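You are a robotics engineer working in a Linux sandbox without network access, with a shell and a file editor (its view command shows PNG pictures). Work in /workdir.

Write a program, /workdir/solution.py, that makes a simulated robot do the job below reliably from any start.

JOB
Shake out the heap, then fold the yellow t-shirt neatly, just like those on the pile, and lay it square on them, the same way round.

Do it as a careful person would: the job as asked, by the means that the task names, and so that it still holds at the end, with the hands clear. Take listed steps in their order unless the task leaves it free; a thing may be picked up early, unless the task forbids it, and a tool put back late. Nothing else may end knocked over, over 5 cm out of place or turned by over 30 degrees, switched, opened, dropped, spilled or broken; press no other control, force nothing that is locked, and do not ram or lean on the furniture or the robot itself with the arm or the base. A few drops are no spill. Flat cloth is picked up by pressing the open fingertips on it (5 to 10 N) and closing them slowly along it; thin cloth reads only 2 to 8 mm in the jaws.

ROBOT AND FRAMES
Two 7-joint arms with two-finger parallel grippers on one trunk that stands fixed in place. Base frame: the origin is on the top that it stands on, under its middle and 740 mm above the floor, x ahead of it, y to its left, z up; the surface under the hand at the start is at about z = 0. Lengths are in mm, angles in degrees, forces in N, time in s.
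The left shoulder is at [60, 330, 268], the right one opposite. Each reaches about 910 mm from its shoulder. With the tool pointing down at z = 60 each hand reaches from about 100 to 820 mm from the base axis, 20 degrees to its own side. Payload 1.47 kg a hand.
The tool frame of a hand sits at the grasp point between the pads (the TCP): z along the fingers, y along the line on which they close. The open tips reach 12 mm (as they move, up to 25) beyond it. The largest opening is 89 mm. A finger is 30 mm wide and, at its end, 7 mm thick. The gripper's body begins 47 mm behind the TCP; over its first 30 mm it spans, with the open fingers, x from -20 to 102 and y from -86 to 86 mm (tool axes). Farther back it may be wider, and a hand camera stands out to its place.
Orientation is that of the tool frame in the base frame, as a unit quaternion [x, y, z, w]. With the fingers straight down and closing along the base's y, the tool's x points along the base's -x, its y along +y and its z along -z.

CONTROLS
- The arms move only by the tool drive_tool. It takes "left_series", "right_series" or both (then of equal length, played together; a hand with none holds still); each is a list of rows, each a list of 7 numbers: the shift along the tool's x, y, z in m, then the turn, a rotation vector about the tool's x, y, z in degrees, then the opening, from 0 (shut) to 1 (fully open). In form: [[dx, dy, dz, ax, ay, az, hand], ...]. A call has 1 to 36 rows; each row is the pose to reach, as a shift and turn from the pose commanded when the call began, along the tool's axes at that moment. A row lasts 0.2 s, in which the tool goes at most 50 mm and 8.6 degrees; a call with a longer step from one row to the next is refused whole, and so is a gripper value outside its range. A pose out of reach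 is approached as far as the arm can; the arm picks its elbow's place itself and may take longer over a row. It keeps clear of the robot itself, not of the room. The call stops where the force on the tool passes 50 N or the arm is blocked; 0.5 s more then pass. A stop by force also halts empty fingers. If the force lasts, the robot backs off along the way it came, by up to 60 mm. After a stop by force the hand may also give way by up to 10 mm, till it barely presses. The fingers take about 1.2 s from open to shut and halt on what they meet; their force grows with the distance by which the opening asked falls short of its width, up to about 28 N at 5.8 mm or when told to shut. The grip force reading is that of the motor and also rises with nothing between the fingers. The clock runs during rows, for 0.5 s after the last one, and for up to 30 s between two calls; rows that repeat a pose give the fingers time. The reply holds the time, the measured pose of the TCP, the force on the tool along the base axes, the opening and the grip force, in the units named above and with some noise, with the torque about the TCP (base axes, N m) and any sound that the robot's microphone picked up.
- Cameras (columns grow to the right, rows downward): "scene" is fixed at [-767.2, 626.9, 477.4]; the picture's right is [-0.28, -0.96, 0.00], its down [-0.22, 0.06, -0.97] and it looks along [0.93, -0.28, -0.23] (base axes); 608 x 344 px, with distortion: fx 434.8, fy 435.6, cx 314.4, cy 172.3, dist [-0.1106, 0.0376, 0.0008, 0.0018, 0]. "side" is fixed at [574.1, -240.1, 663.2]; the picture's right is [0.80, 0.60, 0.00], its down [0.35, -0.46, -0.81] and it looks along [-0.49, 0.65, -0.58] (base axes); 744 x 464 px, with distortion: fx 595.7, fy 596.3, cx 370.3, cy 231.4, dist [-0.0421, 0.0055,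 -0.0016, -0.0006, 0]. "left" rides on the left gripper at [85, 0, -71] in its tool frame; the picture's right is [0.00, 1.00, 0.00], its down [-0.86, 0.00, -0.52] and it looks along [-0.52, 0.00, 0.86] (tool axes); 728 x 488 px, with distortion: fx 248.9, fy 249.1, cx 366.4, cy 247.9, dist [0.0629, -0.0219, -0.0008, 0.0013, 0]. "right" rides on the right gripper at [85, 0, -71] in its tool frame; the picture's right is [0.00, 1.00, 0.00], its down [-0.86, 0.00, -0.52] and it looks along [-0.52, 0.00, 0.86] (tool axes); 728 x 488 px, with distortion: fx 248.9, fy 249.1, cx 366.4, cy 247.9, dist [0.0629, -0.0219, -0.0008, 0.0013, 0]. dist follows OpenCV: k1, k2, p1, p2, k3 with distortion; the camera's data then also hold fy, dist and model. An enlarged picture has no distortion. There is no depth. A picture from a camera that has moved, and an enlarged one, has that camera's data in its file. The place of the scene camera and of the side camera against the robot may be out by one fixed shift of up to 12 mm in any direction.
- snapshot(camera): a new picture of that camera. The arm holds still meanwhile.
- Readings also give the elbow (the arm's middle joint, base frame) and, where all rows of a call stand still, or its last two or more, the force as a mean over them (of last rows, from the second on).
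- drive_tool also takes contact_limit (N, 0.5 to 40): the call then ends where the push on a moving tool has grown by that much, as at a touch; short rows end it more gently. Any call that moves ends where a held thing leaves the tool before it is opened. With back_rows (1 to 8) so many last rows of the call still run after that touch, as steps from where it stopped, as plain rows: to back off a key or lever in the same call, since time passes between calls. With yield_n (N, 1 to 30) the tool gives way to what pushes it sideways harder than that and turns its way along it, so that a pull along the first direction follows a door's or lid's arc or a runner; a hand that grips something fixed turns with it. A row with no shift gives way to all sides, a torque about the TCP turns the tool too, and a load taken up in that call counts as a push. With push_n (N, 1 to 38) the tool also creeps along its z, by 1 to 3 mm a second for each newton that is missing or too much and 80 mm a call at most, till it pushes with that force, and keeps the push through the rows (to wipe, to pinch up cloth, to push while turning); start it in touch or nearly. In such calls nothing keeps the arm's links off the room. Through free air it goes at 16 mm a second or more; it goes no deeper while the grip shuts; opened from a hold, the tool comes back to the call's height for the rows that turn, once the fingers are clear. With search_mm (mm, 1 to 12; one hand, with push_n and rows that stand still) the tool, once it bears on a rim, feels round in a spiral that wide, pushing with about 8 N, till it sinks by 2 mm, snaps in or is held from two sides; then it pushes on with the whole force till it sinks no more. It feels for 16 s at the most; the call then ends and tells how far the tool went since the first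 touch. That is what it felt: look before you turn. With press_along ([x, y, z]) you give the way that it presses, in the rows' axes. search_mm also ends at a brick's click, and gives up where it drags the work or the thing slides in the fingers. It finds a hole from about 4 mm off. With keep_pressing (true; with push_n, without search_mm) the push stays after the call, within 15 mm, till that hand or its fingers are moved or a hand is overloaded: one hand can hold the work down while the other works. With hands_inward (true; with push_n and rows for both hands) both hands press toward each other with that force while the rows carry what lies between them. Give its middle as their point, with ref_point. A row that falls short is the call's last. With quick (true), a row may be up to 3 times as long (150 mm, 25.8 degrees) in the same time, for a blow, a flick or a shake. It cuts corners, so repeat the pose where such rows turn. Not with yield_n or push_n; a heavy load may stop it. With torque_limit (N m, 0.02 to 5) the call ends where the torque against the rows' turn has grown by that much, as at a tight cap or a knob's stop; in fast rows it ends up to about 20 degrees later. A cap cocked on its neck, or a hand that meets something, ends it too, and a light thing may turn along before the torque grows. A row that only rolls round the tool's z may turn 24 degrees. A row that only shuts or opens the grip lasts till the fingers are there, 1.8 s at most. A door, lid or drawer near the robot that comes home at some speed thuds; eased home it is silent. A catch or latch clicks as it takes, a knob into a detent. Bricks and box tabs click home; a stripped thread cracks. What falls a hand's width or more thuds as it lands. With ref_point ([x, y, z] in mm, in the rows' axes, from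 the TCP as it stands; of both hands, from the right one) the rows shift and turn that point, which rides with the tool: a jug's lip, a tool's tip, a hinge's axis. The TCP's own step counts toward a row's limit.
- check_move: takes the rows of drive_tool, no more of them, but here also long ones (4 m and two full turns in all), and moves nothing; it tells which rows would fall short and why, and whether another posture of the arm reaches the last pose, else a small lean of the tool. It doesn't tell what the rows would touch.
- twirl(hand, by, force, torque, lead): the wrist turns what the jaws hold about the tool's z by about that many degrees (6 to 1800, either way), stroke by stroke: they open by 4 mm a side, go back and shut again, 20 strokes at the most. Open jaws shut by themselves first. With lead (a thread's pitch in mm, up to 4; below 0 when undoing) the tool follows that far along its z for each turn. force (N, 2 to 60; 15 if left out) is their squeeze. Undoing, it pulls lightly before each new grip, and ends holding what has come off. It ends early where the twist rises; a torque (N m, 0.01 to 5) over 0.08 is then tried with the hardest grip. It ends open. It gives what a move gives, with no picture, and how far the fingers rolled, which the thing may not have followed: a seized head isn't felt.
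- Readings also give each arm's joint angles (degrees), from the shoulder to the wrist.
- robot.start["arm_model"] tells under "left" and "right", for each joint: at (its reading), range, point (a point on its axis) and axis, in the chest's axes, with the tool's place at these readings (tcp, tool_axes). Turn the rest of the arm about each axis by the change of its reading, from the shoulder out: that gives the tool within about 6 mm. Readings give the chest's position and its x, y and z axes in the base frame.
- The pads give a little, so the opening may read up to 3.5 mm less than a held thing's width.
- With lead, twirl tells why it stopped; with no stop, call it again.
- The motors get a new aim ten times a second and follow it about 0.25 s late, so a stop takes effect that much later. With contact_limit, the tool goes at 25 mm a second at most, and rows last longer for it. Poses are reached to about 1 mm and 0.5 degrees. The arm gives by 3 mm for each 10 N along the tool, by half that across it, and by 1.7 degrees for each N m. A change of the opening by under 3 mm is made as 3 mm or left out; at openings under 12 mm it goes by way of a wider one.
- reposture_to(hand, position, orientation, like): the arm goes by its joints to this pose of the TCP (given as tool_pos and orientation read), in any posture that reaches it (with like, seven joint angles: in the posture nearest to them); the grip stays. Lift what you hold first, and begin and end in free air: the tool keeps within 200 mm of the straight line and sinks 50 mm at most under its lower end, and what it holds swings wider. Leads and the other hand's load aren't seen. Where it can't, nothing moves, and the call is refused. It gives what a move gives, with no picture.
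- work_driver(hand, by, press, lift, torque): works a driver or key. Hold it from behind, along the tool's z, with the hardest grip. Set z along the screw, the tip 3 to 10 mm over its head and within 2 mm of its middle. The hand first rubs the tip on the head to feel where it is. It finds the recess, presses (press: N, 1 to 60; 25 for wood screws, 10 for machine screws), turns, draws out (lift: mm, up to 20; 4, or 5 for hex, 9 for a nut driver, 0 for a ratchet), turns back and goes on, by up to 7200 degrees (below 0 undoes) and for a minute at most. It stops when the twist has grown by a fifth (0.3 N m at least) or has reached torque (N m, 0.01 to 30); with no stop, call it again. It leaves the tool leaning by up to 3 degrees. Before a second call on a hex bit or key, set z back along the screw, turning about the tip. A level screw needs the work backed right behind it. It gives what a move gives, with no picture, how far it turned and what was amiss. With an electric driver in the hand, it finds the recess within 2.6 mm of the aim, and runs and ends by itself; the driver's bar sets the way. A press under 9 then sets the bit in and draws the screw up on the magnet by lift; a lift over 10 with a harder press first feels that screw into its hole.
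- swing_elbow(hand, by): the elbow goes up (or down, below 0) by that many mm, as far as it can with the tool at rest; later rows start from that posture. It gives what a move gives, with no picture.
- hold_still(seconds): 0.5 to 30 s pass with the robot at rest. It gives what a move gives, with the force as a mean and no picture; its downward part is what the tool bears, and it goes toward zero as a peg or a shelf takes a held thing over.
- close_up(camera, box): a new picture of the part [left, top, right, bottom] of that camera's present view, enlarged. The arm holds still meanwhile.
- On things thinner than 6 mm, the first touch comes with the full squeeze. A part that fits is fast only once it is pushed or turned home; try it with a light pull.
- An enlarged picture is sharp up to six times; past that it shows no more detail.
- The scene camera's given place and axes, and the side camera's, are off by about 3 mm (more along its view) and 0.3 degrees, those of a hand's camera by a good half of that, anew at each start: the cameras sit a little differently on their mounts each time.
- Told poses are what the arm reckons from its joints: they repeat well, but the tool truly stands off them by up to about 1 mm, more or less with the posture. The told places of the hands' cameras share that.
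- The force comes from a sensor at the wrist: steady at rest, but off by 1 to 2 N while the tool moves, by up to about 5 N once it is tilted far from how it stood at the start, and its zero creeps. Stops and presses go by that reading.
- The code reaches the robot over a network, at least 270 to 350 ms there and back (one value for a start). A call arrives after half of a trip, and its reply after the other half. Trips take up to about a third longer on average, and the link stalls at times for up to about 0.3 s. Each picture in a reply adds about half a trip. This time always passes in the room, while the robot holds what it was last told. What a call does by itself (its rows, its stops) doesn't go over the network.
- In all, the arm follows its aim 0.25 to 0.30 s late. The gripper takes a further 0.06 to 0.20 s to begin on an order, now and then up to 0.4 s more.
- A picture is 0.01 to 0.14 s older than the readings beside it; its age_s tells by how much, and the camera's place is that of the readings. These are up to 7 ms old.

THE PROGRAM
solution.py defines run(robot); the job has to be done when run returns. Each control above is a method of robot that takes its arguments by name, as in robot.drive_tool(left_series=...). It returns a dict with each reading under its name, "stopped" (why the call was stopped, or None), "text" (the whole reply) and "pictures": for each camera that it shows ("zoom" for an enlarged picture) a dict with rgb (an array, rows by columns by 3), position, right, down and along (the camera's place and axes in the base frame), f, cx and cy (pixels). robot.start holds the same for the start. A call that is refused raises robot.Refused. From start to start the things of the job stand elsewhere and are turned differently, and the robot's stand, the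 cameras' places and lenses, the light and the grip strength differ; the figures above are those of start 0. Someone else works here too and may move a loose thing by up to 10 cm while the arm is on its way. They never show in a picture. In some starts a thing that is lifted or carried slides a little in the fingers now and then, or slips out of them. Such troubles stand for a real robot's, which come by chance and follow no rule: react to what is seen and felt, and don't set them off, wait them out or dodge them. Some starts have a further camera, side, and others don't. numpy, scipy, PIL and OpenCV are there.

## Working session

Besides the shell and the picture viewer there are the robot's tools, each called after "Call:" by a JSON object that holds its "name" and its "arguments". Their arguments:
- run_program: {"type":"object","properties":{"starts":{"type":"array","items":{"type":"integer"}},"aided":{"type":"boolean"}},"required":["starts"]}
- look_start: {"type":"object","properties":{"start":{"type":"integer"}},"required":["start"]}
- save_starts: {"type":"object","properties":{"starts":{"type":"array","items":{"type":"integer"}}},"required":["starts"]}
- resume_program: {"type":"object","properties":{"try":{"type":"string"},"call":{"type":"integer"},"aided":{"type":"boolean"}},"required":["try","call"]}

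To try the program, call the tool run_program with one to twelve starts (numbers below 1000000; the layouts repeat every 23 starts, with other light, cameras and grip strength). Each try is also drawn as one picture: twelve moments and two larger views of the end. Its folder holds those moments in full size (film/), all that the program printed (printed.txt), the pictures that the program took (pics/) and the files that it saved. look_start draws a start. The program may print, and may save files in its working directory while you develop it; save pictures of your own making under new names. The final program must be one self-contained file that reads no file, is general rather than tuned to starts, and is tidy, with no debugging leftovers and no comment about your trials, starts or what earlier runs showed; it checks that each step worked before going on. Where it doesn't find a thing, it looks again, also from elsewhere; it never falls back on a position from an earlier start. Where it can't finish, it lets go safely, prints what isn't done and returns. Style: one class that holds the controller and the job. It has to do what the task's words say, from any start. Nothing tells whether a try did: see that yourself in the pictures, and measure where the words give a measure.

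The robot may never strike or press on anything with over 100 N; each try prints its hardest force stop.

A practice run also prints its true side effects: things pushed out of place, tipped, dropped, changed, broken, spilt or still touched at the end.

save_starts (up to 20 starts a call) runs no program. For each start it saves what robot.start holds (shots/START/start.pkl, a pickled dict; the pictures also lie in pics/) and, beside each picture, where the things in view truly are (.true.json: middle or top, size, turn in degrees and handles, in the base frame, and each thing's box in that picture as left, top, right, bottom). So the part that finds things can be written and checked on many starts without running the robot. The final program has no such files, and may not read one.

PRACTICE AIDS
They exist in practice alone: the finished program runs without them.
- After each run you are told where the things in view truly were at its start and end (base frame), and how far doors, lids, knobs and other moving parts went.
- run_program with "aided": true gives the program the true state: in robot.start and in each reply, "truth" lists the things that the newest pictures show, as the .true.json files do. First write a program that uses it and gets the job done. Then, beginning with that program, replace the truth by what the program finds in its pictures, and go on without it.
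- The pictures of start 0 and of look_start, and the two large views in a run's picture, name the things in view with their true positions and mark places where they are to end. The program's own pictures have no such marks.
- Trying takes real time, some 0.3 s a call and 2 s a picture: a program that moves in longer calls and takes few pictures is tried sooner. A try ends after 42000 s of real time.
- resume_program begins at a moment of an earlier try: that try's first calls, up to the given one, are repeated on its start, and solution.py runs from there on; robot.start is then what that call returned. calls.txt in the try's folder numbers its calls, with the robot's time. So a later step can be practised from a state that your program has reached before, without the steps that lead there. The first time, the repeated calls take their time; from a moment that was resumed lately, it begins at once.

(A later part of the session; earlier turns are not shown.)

View /workdir/viz/a.jpg

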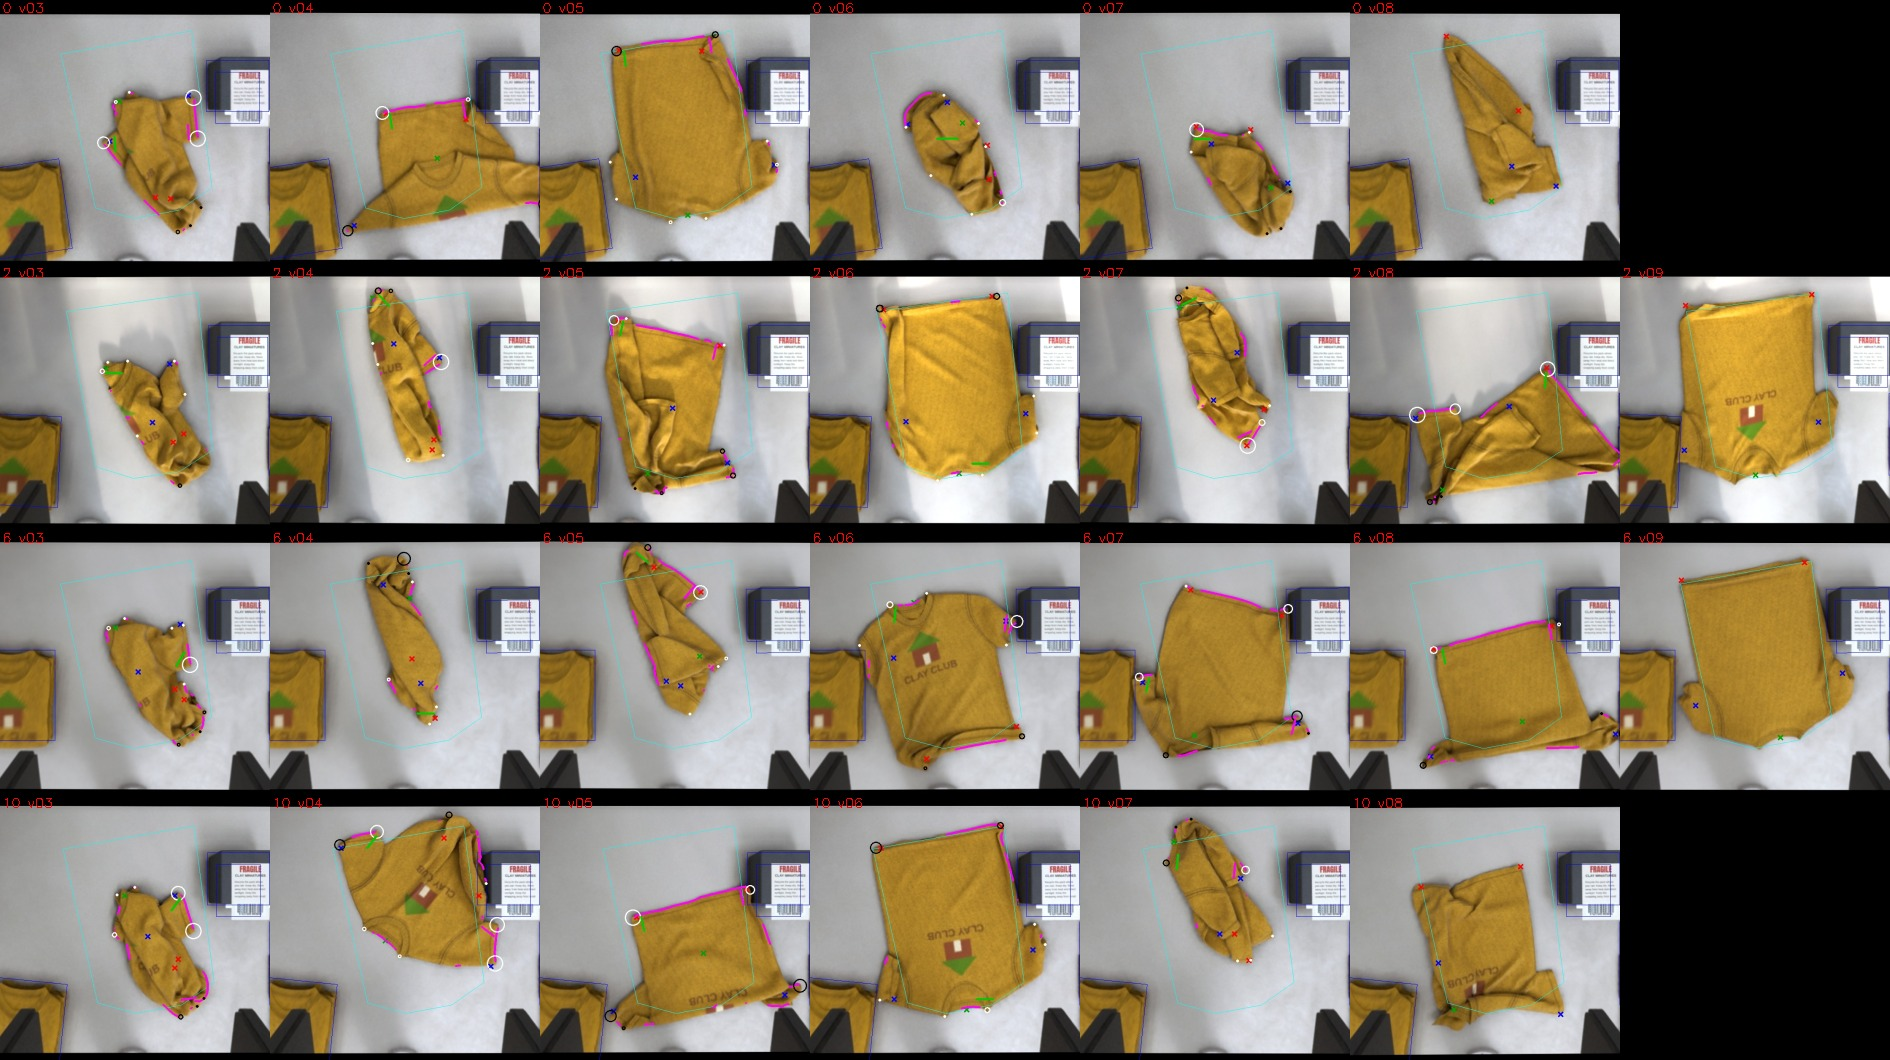

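```bash
cd /workdir; wc -l src/*.py; cat mk.sh; ls runs | tail -20; sed -n 1,420p src/core.py
```

```text
  984 src/core.py
   84 src/dev.py
    2 src/t0.py
    8 src/t1.py
 1078 total
#!/bin/sh
cd /workdir; cat src/core.py src/dev.py $1 > solution.py; python3 -c "import ast;ast.parse(open('solution.py').read())"
026_start10
026_start12
026_start2
027_start10
027_start12
027_start2
027_start3
028_start7
029_start0
029_start10
029_start12
029_start14
029_start17
029_start19
029_start2
029_start21
029_start3
029_start5
029_start6
029_start9
"""Shake out a t-shirt, fold it like those on the pile and lay it on them.

Lengths are in mm, angles in degrees. A frame is (x, y, heading) on the table, with u along
the heading and v to its left. A box is (frame, half sizes, height). A hand is placed by its
fingertips, by the heading of its camera's side and by its lean: the way and the angle by
which the fingers tip from straight down.
"""
import itertools
from types import SimpleNamespace

import cv2
import numpy as np
from scipy.ndimage import gaussian_filter1d, grey_closing, map_coordinates
from scipy.signal import find_peaks
from scipy.spatial.transform import Rotation

LEFT, RIGHT = HANDS = "left", "right"
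SIDE = {LEFT: 1, RIGHT: -1}
OTHER = {LEFT: RIGHT, RIGHT: LEFT}

# The robot.
SHOULDER = {hand: np.array([60.0, 330.0 * SIDE[hand], 268.0]) for hand in HANDS}
UPPER_ARM, FOREARM, WRIST_OFFSET, WRIST_TO_TIP, TCP_TO_TIP = 298.0, 351.0, 76.0, 270.0, 23.0
FULL_OPENING = 89.0
EMPTY_OPENING = 0.8
PARK = {LEFT: (340, 370, 330), RIGHT: (350, -300, 300)}
# Spheres that cover a hand: x, y, z from the fingertips, radius, and y per mm of opening.
HAND_SPHERES = np.array([
    (0, 5, -18, 16, 0.5), (0, -5, -18, 16, -0.5), (0, 24, -70, 20, 0.5), (0, -24, -70, 20, -0.5),
    (84, 0, -88, 24, 0), (-52, 0, -122, 28, 0), (-52, 0, -150, 28, 0), (0, 0, -100, 40, 0),
    (0, 0, -145, 42, 0), (0, 0, -190, 50, 0), (0, 0, -235, 55, 0), (0, 0, -280, 55, 0)])
FINGERS, HAND_PARTS = 2, len(HAND_SPHERES)
RADII = np.r_[HAND_SPHERES[:, 3], 60, 55, 55, 55, 65, 60, 60, 65, 65, 65]
LEANS = np.array([lean for lean in itertools.product(range(-65, 66, 5), repeat=2)
                  if np.hypot(*lean) <= 66], float)

# A t-shirt, roughly; the folds go by what is measured.
SHIRT_LENGTH, HEM_WIDTH, SLEEVE_SPAN = 415.0, 315.0, 470.0

# Top views have one pixel to the mm: column and row are x and y from this corner.
MAP_CORNER, MAP_SIZE = np.array([0, -400]), (820, 1250)


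def heading(angle):
    return np.array([np.cos(np.radians(angle)), np.sin(np.radians(angle))])


def bearing(vector):
    return float(np.degrees(np.arctan2(vector[1], vector[0])))


def wrap(angle):
    return (angle + 180) % 360 - 180


def length(vectors):
    return np.linalg.norm(vectors, axis=-1)


def to_base(frame, points):
    return frame[:2] + np.asarray(points) @ [heading(frame[2]), heading(frame[2] + 90)]


def to_frame(frame, points):
    return (np.asarray(points) - frame[:2]) @ np.c_[heading(frame[2]), heading(frame[2] + 90)]


def spot(frame, u, v, z):
    return np.append(to_base(frame, (u, v)), z)


def box_gap(box, points):
    """Distance of 3D points from a box that stands on the table; below zero inside it."""
    frame, half, height = box
    beyond = np.concatenate([np.abs(to_frame(frame, points[..., :2])) - half,
                             points[..., 2:] - height], axis=-1)
    return length(np.maximum(beyond, 0)) + np.minimum(beyond.max(axis=-1), 0)


def tool_rotation(lean, camera):
    tipping = np.asarray(lean, float) @ [[0, -1, 0], [1, 0, 0]]
    upright = Rotation.from_euler("xz", [180, camera], degrees=True)
    return Rotation.from_rotvec(tipping, degrees=True) * upright


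class ShirtFolder:
    class Setback(Exception):
        """A step did not come out as it should."""

    def __init__(self, robot):
        self.robot = robot
        self.state = robot.start
        self.opening = {hand: self.width(hand) for hand in HANDS}
        self.aim = {hand: (np.zeros(2), 0.0) for hand in HANDS}
        self.held = set()
        self.table_end = np.array([np.inf, np.inf])
        self.obstacles = []
        self.pile = self.pile_print = self.site = None
        self.shirt = self.outline = self.shade = self.shirt_print = None
        self.last_held = []

    # ---------------------------------------------------------------- arm model

    def width(self, hand):
        return self.state[hand + "_gripper_width"]

    def pose(self, hand):
        rotation = Rotation.from_quat(self.state[hand + "_orientation"])
        return self.state[hand + "_tool_pos"] + rotation.apply([0, 0, TCP_TO_TIP]), rotation

    def tip(self, hand):
        return self.pose(hand)[0]

    def spheres(self, hand, tip, rotation):
        """Centres of the spheres round hand and arm (elbow up), and the wrist's distance."""
        axes = rotation.as_matrix().reshape(-1, 3, 3)
        local = HAND_SPHERES[:, :3] + np.outer(HAND_SPHERES[:, 4] * self.opening[hand], [0, 1, 0])
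        parts = np.reshape(tip, (-1, 1, 3)) + np.einsum("nij,kj->nki", axes, local)
        along = axes[:, :, 2]
        flange = tip - WRIST_TO_TIP * along - SHOULDER[hand]
        radial = flange * [1, 1, 0] / length(flange[:, :2])[:, None]
        outward = radial - along * (radial * along).sum(axis=1, keepdims=True)
        wrist = flange - WRIST_OFFSET * outward / length(outward)[:, None]
        reach = length(wrist)[:, None]
        upward = (wrist * radial).sum(axis=1, keepdims=True) * [0, 0, 1] - wrist[:, 2:] * radial
        share = np.clip((UPPER_ARM**2 - FOREARM**2 + reach**2) / (2 * reach), -UPPER_ARM, UPPER_ARM)
        elbow = (share * wrist + np.sqrt(UPPER_ARM**2 - share**2) * upward) / reach
        arm = [wrist + part * (elbow - wrist) for part in (0, 0.25, 0.5, 0.75, 1)]
        arm += [elbow * part for part in (0.67, 0.33, 0)]
        arm += [np.broadcast_to([0, 0, drop], elbow.shape) for drop in (-100, -200)]
        return np.concatenate([parts, SHOULDER[hand] + np.stack(arm, axis=1)], axis=1), reach[:, 0]

    def room_gaps(self, centres):
        """How far each sphere is from the walls, the table and the things on it."""
        gaps = (self.table_end - centres[..., :2]).min(axis=-1)
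        gaps[:, FINGERS:] = np.minimum(gaps[:, FINGERS:], centres[:, FINGERS:, 2])
        for box in self.obstacles:
            gaps = np.minimum(gaps, box_gap(box, centres))
        if self.pile is not None:
            gaps[:, FINGERS:] = np.minimum(gaps, box_gap(self.pile, centres))[:, FINGERS:]
        return gaps - RADII

    def choose_lean(self, hand, goal, other=None, level=False):
        """The lean nearest to the goal's that is in reach and clear of all, and its cost."""
        tip, wish, camera = goal
        leans = wish + LEANS
        centres, reach = self.spheres(hand, tip, tool_rotation(leans, camera))
        own = length(centres[:, FINGERS:HAND_PARTS, None] - centres[:, None, -4:])
        own = (own - RADII[-4:]).min(axis=2) - RADII[FINGERS:HAND_PARTS]
        lack = np.maximum(8 - self.room_gaps(centres), 0).sum(axis=1)
        lack += np.maximum(10 - own, 0).sum(axis=1) / 2
        lack += 2 * np.maximum(reach - 628, 0) + np.maximum(150 - reach, 0)
        if other is not None:
            apart = length(centres[:, :-4, None] - other) - RADII - RADII[:-4, None]
            lack += np.maximum(12 - apart.min(axis=(1, 2)), 0)
        cost = length(LEANS) + 3 * lack + 5 * np.maximum(length(leans) - 70, 0)
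        if level:
            cost += 2 * np.abs(LEANS @ heading(camera + 90))
        best = cost.argmin()
        return leans[best], cost[best]

    def plan(self, goals, level=False):
        """Poses for goals {hand: (tip, wished lean, camera)} that suit each other."""
        poses = {hand: self.pose(hand) for hand in HANDS if hand not in goals}
        for hand in list(goals) if len(goals) == 1 else (LEFT, RIGHT, LEFT):
            other = poses.get(OTHER[hand])
            if other is not None:
                other = self.spheres(OTHER[hand], *other)[0][0]
            lean, _ = self.choose_lean(hand, goals[hand], other, level)
            poses[hand] = goals[hand][0], tool_rotation(lean, goals[hand][2])
        return {hand: poses[hand] for hand in goals}

    @staticmethod
    def posture(hand, tip, rotation):
        """Joint angles that reach a pose with the elbow up and the arm in one plane."""
        along = rotation.apply([0, 0, 1])
        flange = tip - WRIST_TO_TIP * along - SHOULDER[hand]
        way = bearing(flange)
        pitch = bearing((-along[2], along[:2] @ heading(way)))
        wrist = (length(flange[:2]), flange[2]) - WRIST_OFFSET * heading(pitch)
        bend = (wrist @ wrist - UPPER_ARM**2 - FOREARM**2) / (2 * UPPER_ARM * FOREARM)
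        bend = np.degrees(np.arccos(np.clip(bend, -1, 1)))
        shoulder = bearing(wrist[::-1]) - bearing((UPPER_ARM, 0) + FOREARM * heading(bend)) - 10
        elbow = bend + 23
        roll = bearing((tool_rotation(pitch * heading(way), way).inv() * rotation).apply([1, 0, 0]))
        side = SIDE[hand]
        angles = -side * way, shoulder, 0, elbow, 0, 180 - pitch - shoulder - elbow, -side * roll
        return [float(angle) for angle in angles]

    # ---------------------------------------------------------------- moving

    def call(self, control, **arguments):
        try:
            reply = getattr(self.robot, control)(**arguments)
        except self.robot.Refused as refusal:
            raise self.Setback(f"{control} was refused: {refusal}") from None
        if "left_tool_pos" in reply:
            self.state = reply
        for hand in sorted(self.held):
            if self.width(hand) < EMPTY_OPENING:
                raise self.Setback(f"the cloth slipped from the {hand} hand")
        return reply

    def glide(self, stops, pace=45.0, **options):
        """Go straight through stops {hand: (tip, rotation, opening)}; True if a touch ended it."""
        poses = {hand: self.pose(hand) for hand in stops[0]}
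        rows = []
        for stop in stops:
            turns = {hand: (poses[hand][1].inv() * stop[hand][1]).as_rotvec() for hand in stop}
            count = max(max(length(stop[hand][0] - poses[hand][0]) / pace,
                            np.degrees(length(turns[hand])) / 8) for hand in stop)
            for part in np.linspace(0, 1, max(int(np.ceil(count)), 1) + 1)[1:]:
                rows.append({hand: (tip + part * (stop[hand][0] - tip),
                                    rotation * Rotation.from_rotvec(part * turns[hand]),
                                    stop[hand][2]) for hand, (tip, rotation) in poses.items()})
            poses = {hand: stop[hand][:2] for hand in stop}
        self.guard(rows)
        for first in range(0, len(rows), 36):
            part = rows[first:first + 36]
            series = {hand + "_series": self.series(hand, part) for hand in poses}
            self.opening.update({hand: part[-1][hand][2] for hand in poses})
            stopped = self.call("drive_tool", **series, **options)["stopped"]
            if stopped and "contact_limit" in options:
                return True
            if stopped:
                raise self.Setback(stopped)
            for hand in poses:
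                if "push_n" not in options and length(self.tip(hand) - part[-1][hand][0]) > 15:
                    raise self.Setback(f"the {hand} hand fell short")
        return False

    def series(self, hand, rows):
        start = np.array(self.state[hand + "_tool_pos"])
        back = self.pose(hand)[1].inv()
        return [[*(back.apply(tip - rotation.apply([0, 0, TCP_TO_TIP]) - start) / 1000).tolist(),
                 *(back * rotation).as_rotvec(degrees=True).tolist(),
                 float(np.clip(opening / FULL_OPENING, 0, 1))]
                for tip, rotation, opening in (row[hand] for row in rows)]

    def guard(self, rows):
        """Refuse rows that would take a hand into a wall, the table or a thing on it."""
        for hand in rows[0]:
            tips, rotations = zip(self.pose(hand), *(row[hand][:2] for row in rows))
            centres, _ = self.spheres(hand, np.array(tips), Rotation.concatenate(rotations))
            gaps = self.room_gaps(centres)[:, :HAND_PARTS].min(axis=1)
            if gaps.min() < min(gaps[0] - 2, -8):
                raise self.Setback(f"no room for the {hand} hand")

    def goal(self, hand, tip, lean=(0, 0), camera=None):
        camera = self.aim[hand][1] if camera is None else camera
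        return np.array(tip, float), np.array(lean, float), float(camera)

    def move(self, *stops, pace=45.0, **options):
        """Go through stops {hand: (tip[, lean[, camera]])}, leaning the hands as they need."""
        last = {hand: (self.tip(hand), *self.aim[hand]) for hand in stops[0]}
        poses = []
        for stop in stops:
            goals = {hand: self.goal(hand, *stop[hand]) for hand in stop}
            count = max(max(length(goals[hand][0] - last[hand][0]) / 130,
                            abs(goals[hand][2] - last[hand][2]) / 45) for hand in stop)
            for part in np.linspace(0, 1, max(int(np.ceil(count)), 1) + 1)[1:]:
                between = {hand: [a + part * (b - a) for a, b in zip(last[hand], goals[hand])]
                           for hand in stop}
                poses.append({hand: (*pose, self.opening[hand])
                              for hand, pose in self.plan(between).items()})
            self.aim.update({hand: goal[1:] for hand, goal in goals.items()})
            last = goals
        return self.glide(poses, pace, **options)

    def nudge(self, *shifts, opening=None, pace=45.0, **options):
        """Go through shifts {hand: vector} from where the hands are, without turning them."""
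        stops = [{hand: (self.tip(hand) + vector, self.pose(hand)[1],
                         self.opening[hand] if opening is None else opening)
                  for hand, vector in shift.items()} for shift in shifts]
        return self.glide(stops, pace, **options)

    def travel(self, goals):
        """Take empty hands through free air to goals, which also straightens their arms."""
        for hand, (tip, rotation) in self.plan(goals).items():
            now, turned = self.pose(hand)
            if length(tip - now) < 3 and (turned.inv() * rotation).magnitude() < 0.03:
                continue
            self.call("reposture_to", hand=hand, orientation=rotation.as_quat().tolist(),
                      position=(tip - rotation.apply([0, 0, TCP_TO_TIP])).tolist(),
                      like=self.posture(hand, tip, rotation))
            self.aim[hand] = goals[hand][1:]
            if length(self.tip(hand) - tip) > 15:
                raise self.Setback(f"the {hand} hand fell short")

    def park(self, hand):
        self.travel({hand: self.goal(hand, PARK[hand], camera=0)})

    def free_air(self, point, height):
        """A place near the point where a hand can turn as it likes."""
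        return np.append(np.minimum(point[:2], self.table_end - (190, 160)), height)

    # ---------------------------------------------------------------- handling cloth

    def choose_grip(self, hand, point, cameras, lean=(0, 0)):
        """The goal at a point with the camera heading that leaves the hand most at ease."""
        outward = bearing(point[:2] - SHOULDER[hand][:2])
        goals = [self.goal(hand, point, lean, camera) for camera in cameras
                 if abs(camera - outward) < 160]
        if not goals:
            raise self.Setback(f"the {hand} hand cannot turn that far")
        return min(goals, key=lambda goal: self.choose_lean(hand, goal, level=True)[1]
                   + abs(goal[2] - cameras[0]) / 8)

    def pinch(self, grips, opening=40.0, slide=None, feel=False):
        """Press the open fingertips on the cloth at grips {hand: goal} and close them on it."""
        hands = [hand for hand in HANDS if hand in grips]
        self.travel({hand: (self.free_air(grips[hand][0], 190), *grips[hand][1:])
                     for hand in hands})
        self.opening.update({hand: opening for hand in hands})
        poses = self.plan(grips, level=True)
        self.move({hand: (grips[hand][0] + (0, 0, 95), *grips[hand][1:]) for hand in hands})
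        for attempt in range(3):
            stop = {}
            for hand in hands:
                tip, rotation = poses[hand]
                corner = np.abs(rotation.as_matrix()[2, :2]) @ (12, opening / 2 + 5)
                stop[hand] = tip + (0, 0, 7 + corner), rotation, opening
            self.glide([stop], pace=30, **({"contact_limit": 5} if feel else {}))
            shut = [{}, {}]
            for hand in hands:
                closing = heading(grips[hand][2] + 90)
                shift = closing * (closing @ slide[hand] if slide else 0)
                shut[0][hand] = *self.pose(hand), opening
                shut[1][hand] = self.tip(hand) + np.append(shift, 0), self.pose(hand)[1], 0
            self.glide(shut, push_n=8)
            self.held.update(hand for hand in hands if self.width(hand) >= EMPTY_OPENING)
            hands = [hand for hand in hands if hand not in self.held]
            if not hands:
                return
            opening += 10
            self.nudge({hand: (0, 0, 20) for hand in hands})
            self.nudge({hand: (0, 0, 0) for hand in hands}, opening=opening)
        raise self.Setback("the fingers closed on nothing")

    def release(self, ways=None, opening=22.0):
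        """Let the cloth go, slip the fingers off it along ways {hand: 2D} and rise."""
        hands = sorted(self.held)
        self.held.clear()
        ways = {hand: np.append(ways[hand] if ways else (0, 0), 0) for hand in hands}
        self.nudge({hand: (0, 0, 0) for hand in hands}, opening=opening)
        self.move(*({hand: (self.tip(hand) + off * ways[hand] + (0, 0, up), self.aim[hand][0])
                     for hand in hands} for off, up in ((18, 14), (22, 45))), pace=20)
        self.rise(hands)

    def rise(self, hands):
        self.move({hand: (self.tip(hand) + (0, 0, 70), self.aim[hand][0] / 2) for hand in hands})
        self.opening.update({hand: FULL_OPENING for hand in hands})
        self.move({hand: (self.free_air(self.tip(hand), max(self.tip(hand)[2], 190)),)
                   for hand in hands})

    def shake(self):
        beats = [{hand: (0, 0, z) for hand in sorted(self.held)} for z in (-70, -70, 0, 0) * 2]
        self.nudge(*beats, pace=140, quick=True)

    def stretch(self, most):
        """Draw the hands apart until the cloth is taut or spans the most; return its span."""
        across = self.tip(LEFT) - self.tip(RIGHT)
        span = length(across)
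        if span > most - 8:
            return span
        shift = {hand: SIDE[hand] * across / span * (most - span) / 2 for hand in HANDS}
        taut = self.nudge(shift, contact_limit=3)
        return length(self.tip(LEFT) - self.tip(RIGHT)) - 12 * taut

    def set_down(self):
        """After a setback: lay what is still held on the free table and open both hands."""
        self.held = {hand for hand in self.held if self.width(hand) >= EMPTY_OPENING}
        carrier = min(self.held, default=None)
        idle = [hand for hand in HANDS if hand != carrier]
        self.held -= set(idle)
        self.nudge({hand: (0, 0, 0) for hand in idle}, opening=30)
        self.rise(idle)
        if carrier:
            self.park(idle[0])
            self.move({carrier: (self.free_air(self.tip(carrier), 450),)},
                      {carrier: (spot(self.site, 280, 0, 450), (0, 0), 0)},
                      {carrier: (spot(self.site, 60, -50, 40),)})
            self.release()

    # ---------------------------------------------------------------- seeing

    def photograph(self, x, y, box=(126, 4, 606, 330)):
        """A picture taken by the left hand from above (x, y)."""
        self.park(RIGHT)
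        self.travel({LEFT: self.goal(LEFT, (x - 62, y, 380), (12, 0), 0)})
        if self.width(LEFT) < FULL_OPENING - 5:
            self.nudge({LEFT: (0, 0, 0)}, opening=FULL_OPENING)
        return self.balance(self.call("close_up", camera=LEFT, box=list(box))["pictures"]["zoom"])

    @staticmethod
    def balance(picture):
        rgb = cv2.GaussianBlur(picture["rgb"].astype(np.float32), (0, 0), 0.8) + 1
        plain = rgb[rgb[..., 2] > 0.7 * rgb[..., 1]]
        picture["balanced"] = rgb / np.median(plain, axis=0)
        return picture

    @staticmethod
    def top_view(picture, height):
        """Colours (the table's being 1) on the level plane at that height; 0 where unseen."""
        lens = [[picture["f"], 0, picture["cx"]], [0, picture["f"], picture["cy"]], [0, 0, 1]]
        axes = np.array([picture["right"], picture["down"], picture["along"]])
        plane = np.c_[np.eye(3)[:, :2], np.append(MAP_CORNER, height) - picture["position"]]
        return cv2.warpPerspective(picture["balanced"], lens @ axes @ plane, MAP_SIZE,
                                   flags=cv2.INTER_LINEAR | cv2.WARP_INVERSE_MAP)

    @staticmethod
    def blobs(mask, least, neck=3):
        """Outlines of the patches of at least that area, parted at narrow necks; largest first."""
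        kernel = cv2.getStructuringElement(cv2.MORPH_ELLIPSE, (neck, neck))
        mask = cv2.morphologyEx(mask.astype(np.uint8), cv2.MORPH_OPEN, kernel)
        contours, _ = cv2.findContours(mask, cv2.RETR_EXTERNAL, cv2.CHAIN_APPROX_NONE)
        return [contour[:, 0] + MAP_CORNER.astype(np.int32)
                for contour in sorted(contours, key=cv2.contourArea, reverse=True)
                if cv2.contourArea(contour) >= least]
```

```bash
cd /workdir; sed -n 420,720p src/core.py
```

```text
    @staticmethod
    def trace(outline):
        """An outline smoothed, anticlockwise and in steps of 1 mm."""
        points = gaussian_filter1d(outline[::-1].astype(float), 1.5, axis=0, mode="wrap")
        way = np.cumsum(length(points - np.roll(points, 1, axis=0)))
        return np.column_stack([np.interp(np.arange(way[-1]), way, values, period=way[-1])
                                for values in points.T])

    @staticmethod
    def sample(image, points):
        return map_coordinates(image, np.moveaxis(points - MAP_CORNER, -1, 0)[::-1], order=1)

    @staticmethod
    def paint(*outlines):
        mask = np.zeros(MAP_SIZE[::-1], np.uint8)
        for outline in outlines:
            cv2.fillPoly(mask, [np.round(outline - MAP_CORNER).astype(np.int32)], 1)
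        return mask > 0

    @staticmethod
    def pixels(mask):
        return np.argwhere(mask)[:, ::-1] + MAP_CORNER

    def cloth_mask(self, view):
        red, green, blue = np.moveaxis(view, -1, 0)
        yellow = (blue < 0.52 * green) & (red < 1.75 * green) & (green > 0.08)
        return self.paint(*self.blobs(yellow, 300))

    def find_prints(self, view):
        """Frames of the house prints in a view, each heading from walls to roof."""
        red, green, _ = np.moveaxis(view, -1, 0)
        cloth = self.cloth_mask(view)
        roofs, walls = ([self.pixels(self.paint(cv2.convexHull(blob)[:, 0])).mean(axis=0)
                         for blob in self.blobs(cloth & ink, 700)]
                        for ink in (red < 0.95 * green, red > 1.65 * green))
        return [np.append((roof + wall) / 2, bearing(roof - wall))
                for roof in roofs for wall in walls if length(roof - wall) < 60]

    def print_near(self, picture, height, point, radius):
        near = [mark for mark in self.find_prints(self.top_view(picture, height))
                if length(mark[:2] - point[:2]) < radius]
        return min(near, key=lambda mark: length(mark[:2] - point[:2]), default=None)

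    @staticmethod
    def edge(points, stations, side):
        """The second coordinate of an outline's edge on one side, at values of the first."""
        return side * np.array([(side * points[np.abs(points[:, 0] - station) < 1.5, 1])
                                .max(initial=-1e3) for station in stations])

    @staticmethod
    def rectangle(outline, way):
        """Frame and half sizes of the tightest rectangle, heading as near as it can that way."""
        angle = cv2.minAreaRect(outline.astype(np.float32))[2]
        frame = np.array([0, 0, way + (angle - way + 45) % 90 - 45])
        points = to_frame(frame, outline)
        low, high = points.min(axis=0), points.max(axis=0)
        return np.append(to_base(frame, (low + high) / 2), frame[2]), (high - low) / 2

    def find_table_end(self, view):
        """The far and the left edge of the table, from the dark gap before each wall."""
        grey = np.where(self.cloth_mask(view), 0, view.mean(axis=2))
        x0, y0 = -MAP_CORNER
        bands = grey[y0 + 150:y0 + 480].T, grey[:, x0 + 350:x0 + 650]
        ends = []
        for band, offset, nearest in zip(bands, (x0, y0), (600, 480)):
            profile = np.array([np.median(line[line > 0.1]) if (line > 0.1).mean() > 0.2 else 9
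                                for line in band[offset + nearest:]])
            depth = np.where(profile < 9, 1 - profile / grey_closing(profile, 41), 0)
            if depth.max() < 0.08:
                raise self.Setback("the table's edges were not found")
            ends.append(nearest + np.flatnonzero(depth > 0.8 * depth.max()).mean())
        return np.array(ends)

    def find_obstacles(self, view):
        """Boxes round the dark things, taken as tall, and the coloured ones, taken as flat."""
        red, green, blue = np.moveaxis(view, -1, 0)
        x, y = self.table_end - 15
        table = self.paint(np.array([(230, -400), (x, -400), (x, y), (230, y)]))
        table &= (green > 0) & ~self.cloth_mask(view)
        dark = self.blobs(table & (view.mean(axis=2) < 0.57), 2500, neck=7)
        shadow = (4, 11)
        boxes = [self.rectangle(blob, 0) for blob in dark]
        tall = [(frame, half - shadow, 78) for frame, half in boxes if half.min() > 42]
        labels = [(frame - (28, 0, 0), np.maximum(half - (0, 22), 1), height)
                  for frame, half, height in tall]
        flat = [(*self.rectangle(blob, 0), 8)
                for blob in self.blobs(table & (blue < 0.7 * red), 8000, neck=21)]
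        return tall + labels + flat

    def find_pile(self):
        """Look from place to place for the neat rectangle of cloth with a print on it."""
        far, left = self.table_end
        for x, y in ((380, left - 330), (480, left - 250), (380, left - 550), (480, left - 450)):
            picture = self.photograph(x, y)
            view = self.top_view(picture, 40)
            for blob in self.blobs(self.cloth_mask(view), 20000, neck=41):
                for mark in self.find_prints(view):
                    frame, half = self.rectangle(blob, mark[2])
                    neat = cv2.contourArea(blob) > 0.82 * 4 * half.prod() and half.max() < 160
                    if neat and length(to_frame(frame, mark[:2])) < 60:
                        return frame
        raise self.Setback("the pile was not found")

    def photograph_pile(self, frame):
        return self.photograph(max(frame[0] + 60, 300), min(frame[1] - 20, self.table_end[1] - 170))

    def measure_pile(self):
        """Height from the parallax of the print between two views, outline from above."""
        frame = self.find_pile()
        pictures = self.photograph(max(frame[0] + 60, 340), frame[1] - 250), self.photograph_pile(frame)
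        marks = [self.print_near(picture, 40, frame, 130) for picture in pictures]
        if any(mark is None for mark in marks):
            raise self.Setback("the print on the pile was not found")
        slopes = [(mark[:2] - picture["position"][:2]) / (40 - picture["position"][2])
                  for mark, picture in zip(marks, pictures)]
        closing, miss = slopes[0] - slopes[1], marks[1][:2] - marks[0][:2]
        height = 40 + closing @ miss / (closing @ closing)
        mark = self.print_near(pictures[1], height, frame, 130)
        if mark is None or not 5 < height < 150 or length(miss - (height - 40) * closing) > 6:
            raise self.Setback("the two views of the pile disagree")
        blob = min(self.blobs(self.cloth_mask(self.top_view(pictures[1], height)), 20000, neck=15),
                   key=lambda blob: length(blob.mean(axis=0) - mark[:2]))
        frame, half = self.rectangle(blob, mark[2])
        if half.max() > 160:
            raise self.Setback("the pile's outline is not clear")
        self.pile, self.pile_print = (frame, half, height), mark

    def follow_pile(self, picture, least):
        """Move the pile's box with its print if that has moved by more than the least."""
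        frame, half, height = self.pile
        mark = self.print_near(picture, height, self.pile_print, 125)
        if mark is None or length(mark[:2] - self.pile_print[:2]) < least:
            return
        centre = to_base(mark, to_frame(self.pile_print, frame[:2]))
        frame = np.append(centre, frame[2] + wrap(mark[2] - self.pile_print[2]))
        self.pile, self.pile_print = (frame, half, height), mark
        self.site = self.choose_site()

    def choose_site(self):
        """The frame, from collar to hem, in which the spread shirt has the most room."""
        half = HEM_WIDTH / 2
        body = [(u, side * (half - (SHIRT_LENGTH - u) / 20))
                for u in np.linspace(40, SHIRT_LENGTH, 14) for side in np.linspace(-1, 1, 7)]
        sleeves = [(u, side * 195) for u in (70, 110, 150) for side in (-1, 1)]
        marks = body + sleeves + [(-15, 134), (75, 150)]
        origins = np.array(list(itertools.product(range(180, 271, 10), range(-50, 351, 5))))
        best = -np.inf, None
        for angle in range(-10, 36, 2):
            points = origins[:, None] + to_base(np.array([0, 0, angle]), marks)
            cloth, hanger, sleeve = points[:, :-2], points[:, -2], points[:, -1]
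            low = np.concatenate([cloth, np.zeros_like(cloth[..., :1])], axis=-1)
            gaps = np.min([box_gap((frame, half, 1e3), low) + 20 * (height < 20)
                           for frame, half, height in self.obstacles + [self.pile]], axis=0)
            gaps = np.minimum(gaps, (self.table_end - (35, 60) - cloth).min(axis=-1))
            gap = gaps.min(axis=1)
            score = np.minimum(gap, 10) + np.minimum(gap, 30) / 4 - abs(angle - 9) / 2
            score -= np.maximum(140 - length(hanger - SHOULDER[LEFT][:2]), 0) / 2
            score -= np.maximum(length(sleeve - SHOULDER[RIGHT][:2]) - 700, 0) / 8
            score -= np.abs(origins[:, 0] - 220) / 20
            if score.max() > best[0]:
                best = score.max(), np.append(origins[score.argmax()], angle)
        return best[1].astype(float)

    def survey(self):
        """Find the walls, what stands on the table, the pile and a site to work on."""
        self.park(RIGHT)
        tip, rotation = self.pose(LEFT)
        if tip[1] > 300 and rotation.apply([1, 0, 0])[0] < 0:
            self.glide([{LEFT: (np.array([400.0, 260, 370]), tool_rotation((0, 0), 135), FULL_OPENING)}])
        for x, y in ((520, 250), (550, 320), (480, 180)):
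            try:
                view = self.top_view(self.photograph(x, y, box=(40, 0, 690, 290)), 0)
                self.table_end = self.find_table_end(view)
                self.obstacles = self.find_obstacles(view)
                self.measure_pile()
                self.site = self.choose_site()
                return
            except self.Setback as setback:
                failure = setback
        raise failure

    def look(self, height=4.0):
        """Update the shirt's mask, outline and print from above the site."""
        x, y = to_base(self.site, (260, 0))
        for place in ((self.table_end[0] - 235, y), (x - 100, y), (x, y - 200)):
            picture = self.photograph(*place)
            self.follow_pile(picture, least=12)
            frame, half, top = self.pile
            corners = to_base(frame, (half + 6) * [(1, 1), (1, -1), (-1, -1), (-1, 1)])
            eye = np.array(picture["position"])
            hidden = np.concatenate([eye[:2] + (corners - eye[:2]) * (eye[2] - height) / (eye[2] - z)
                                     for z in (0, top)])
            view = self.top_view(picture, height)
            cloth = self.cloth_mask(view) & ~self.paint(cv2.convexHull(hidden.astype(np.float32))[:, 0])
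            for outline in self.blobs(cloth, 9000, neck=5)[:1]:
                self.outline, self.shirt = self.trace(outline), self.paint(outline)
                red, green, _ = np.moveaxis(view, -1, 0)
                self.shade = np.log(red + green + 0.01)
                self.shirt_print = (self.shirt & (red < 0.95 * green)).sum() > 300
                return picture
        raise self.Setback("the shirt was not found")

    def find_stitching(self):
        """For each point of the outline, how dark a thin line runs a hem's depth inside it."""
        along = np.roll(self.outline, -10, axis=0) - np.roll(self.outline, 10, axis=0)
        along /= length(along)[:, None]
        axes = np.stack([along, along[:, ::-1] * (-1, 1)], axis=1)
        steps, depths = np.meshgrid(np.arange(-12, 13, 2), np.arange(7, 25))
        darkness = []
        for slant in np.linspace(-0.16, 0.16, 5):
            patch = np.einsum("dsi,nij->ndsj", np.dstack([steps, depths + slant * steps]), axes)
            shade = self.sample(self.shade, self.outline[:, None, None] + patch)
            outer, line, inner = shade[:, :-8], shade[:, 4:-4], shade[:, 8:]
            darkness.append(np.quantile((outer + inner) / 2 - line, 0.25, axis=2)
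                            - np.abs((outer - inner).mean(axis=2)) / 2)
        return np.max(darkness, axis=(0, 2))

    def find_corners(self, stitching):
        """The outline's tips, each with its chance of being a bare corner of hem or sleeve."""
        count = len(self.outline)
        ahead, behind = (np.roll(self.outline, step, axis=0) - self.outline for step in (-22, 22))
        turn = np.degrees(np.angle(-(ahead @ (1, 1j)) / (behind @ (1, 1j))))
        peaks = find_peaks(np.tile(turn, 3), height=42, distance=25)[0] - count
        detail = cv2.GaussianBlur(self.shade, (0, 0), 1) - cv2.GaussianBlur(self.shade, (0, 0), 2.5)
        corners = []
        for index in peaks[(peaks >= 0) & (peaks < count)]:
            point = self.outline[index]
            edges = [(index + way * np.arange(6, 36)) % count for way in (1, -1)]
            hemmed, plain = sorted(edges, key=lambda edge: -stitching[edge[10:20]].max())
            ways = np.array([self.outline[edge[-1]] - point for edge in (hemmed, plain)])
            ways /= length(ways)[:, None]
            bent = sum(np.sqrt(np.linalg.eigvalsh(np.cov(self.outline[edge].T))[0] + 1e-9)
                       for edge in edges)
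            field = np.array(list(itertools.product(range(8, 44, 2), range(20, 48, 2))))
            rough = self.sample(detail, point + field @ ways).std()
            chance = (np.interp(stitching[hemmed[10:20]].max(), (0.02, 0.07, 0.17, 0.25), (0, 1, 1, 0.3))
                      * np.interp(np.degrees(np.arccos(ways[0] @ ways[1])), (45, 78, 108, 150), (0, 1, 1, 0))
                      * np.interp(bent, (0.8, 3), (1, 0.2)) * np.interp(rough, (0.015, 0.04), (1, 0.3)))
            corners.append(SimpleNamespace(index=index, point=point, chance=chance, held=False,
                                           grip=np.append(point + 27 * heading(bearing(ways.sum(axis=0))), 0)))
        for point, chance in self.last_held:
            near = [corner for corner in corners if length(corner.grip[:2] - point) < 60]
            for corner in near:
                corner.held = True
            if near:
                corner = max(near, key=lambda corner: corner.chance + turn[corner.index] / 180)
                corner.chance = max(corner.chance, chance)
        return corners

    def hem_share(self, stitching, *corners):
        """The share of a whole hem that shows along the outline between two corners."""
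        count = len(self.outline)
        first, steps = min(((a.index, (b.index - a.index) % count)
                            for a, b in itertools.permutations(corners)), key=lambda run: run[1])
        span = length(corners[0].point - corners[1].point)
        if not 0.55 < span / HEM_WIDTH < 1.1 or steps > 1.3 * span:
            return 0.0
        return (stitching[(first + np.arange(steps)) % count] > 0.04).sum() * span / steps / HEM_WIDTH

    def measure_flat(self, hem):
        """Frame (collar to hem) and length of the shirt if it lies smooth and whole, else None."""
        ends = hem[LEFT].point, hem[RIGHT].point
        frame = np.append(np.mean(ends, axis=0), bearing(ends[0] - ends[1]) - 90)
        stations = np.arange(-190, -29, 10)
        left, right = (self.edge(to_frame(frame, self.outline), stations, side) for side in (1, -1))
        slope, offset = np.polyfit(stations, (left + right) / 2, 1)
        crooked = max(np.abs(edge - np.polyval(np.polyfit(stations, edge, 1), stations)).max()
                      for edge in (left, right))
        frame = np.append(to_base(frame, (0, offset)), frame[2] + bearing((1, slope)))
        points = to_frame(frame, self.outline)
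        size = -points[:, 0].min()
        shoulders = [self.edge(points[:, ::-1], side * np.arange(40, 116, 5), -1) for side in (1, -1)]
        skew = np.abs(shoulders[0] - shoulders[1]).mean()
        short = max(shoulders[0].max(), shoulders[1].max()) + size
        narrow = HEM_WIDTH - (left - right)[-3:].mean()
        self.note("flat", size=size, crooked=crooked, skew=skew, short=short, narrow=narrow)
        if size < 0.95 * SHIRT_LENGTH or crooked > 9 or skew > 14 or short > 50 or narrow > 24:
            return None
        return np.append(to_base(frame, (-size, 0)), frame[2]), size

    def note(self, what, **values):
        pass

    # ---------------------------------------------------------------- shaking out

    def choose_pair(self, stitching, corners):
        """The two corners {hand: corner} best to hang the shirt from, and whether they are the hem's."""
        held = [corner for corner in corners if corner.held]
        if len(self.last_held) == 1 and held:
            lowest = max(corners, key=lambda corner: length(corner.point - held[0].point))
            if length(lowest.point - held[0].point) > SHIRT_LENGTH:
                lowest.chance = max(lowest.chance, 0.35)
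        best = 0.0, None, False
        for left, right in itertools.permutations(corners, 2):
            ridge = left.point - right.point
            share = self.hem_share(stitching, left, right)
            hem = share > 0.42
            worse, better = sorted((left.chance, right.chance))
            if length(ridge) < 160 or abs(wrap(bearing(ridge) - 75)) > 100:
                continue
```

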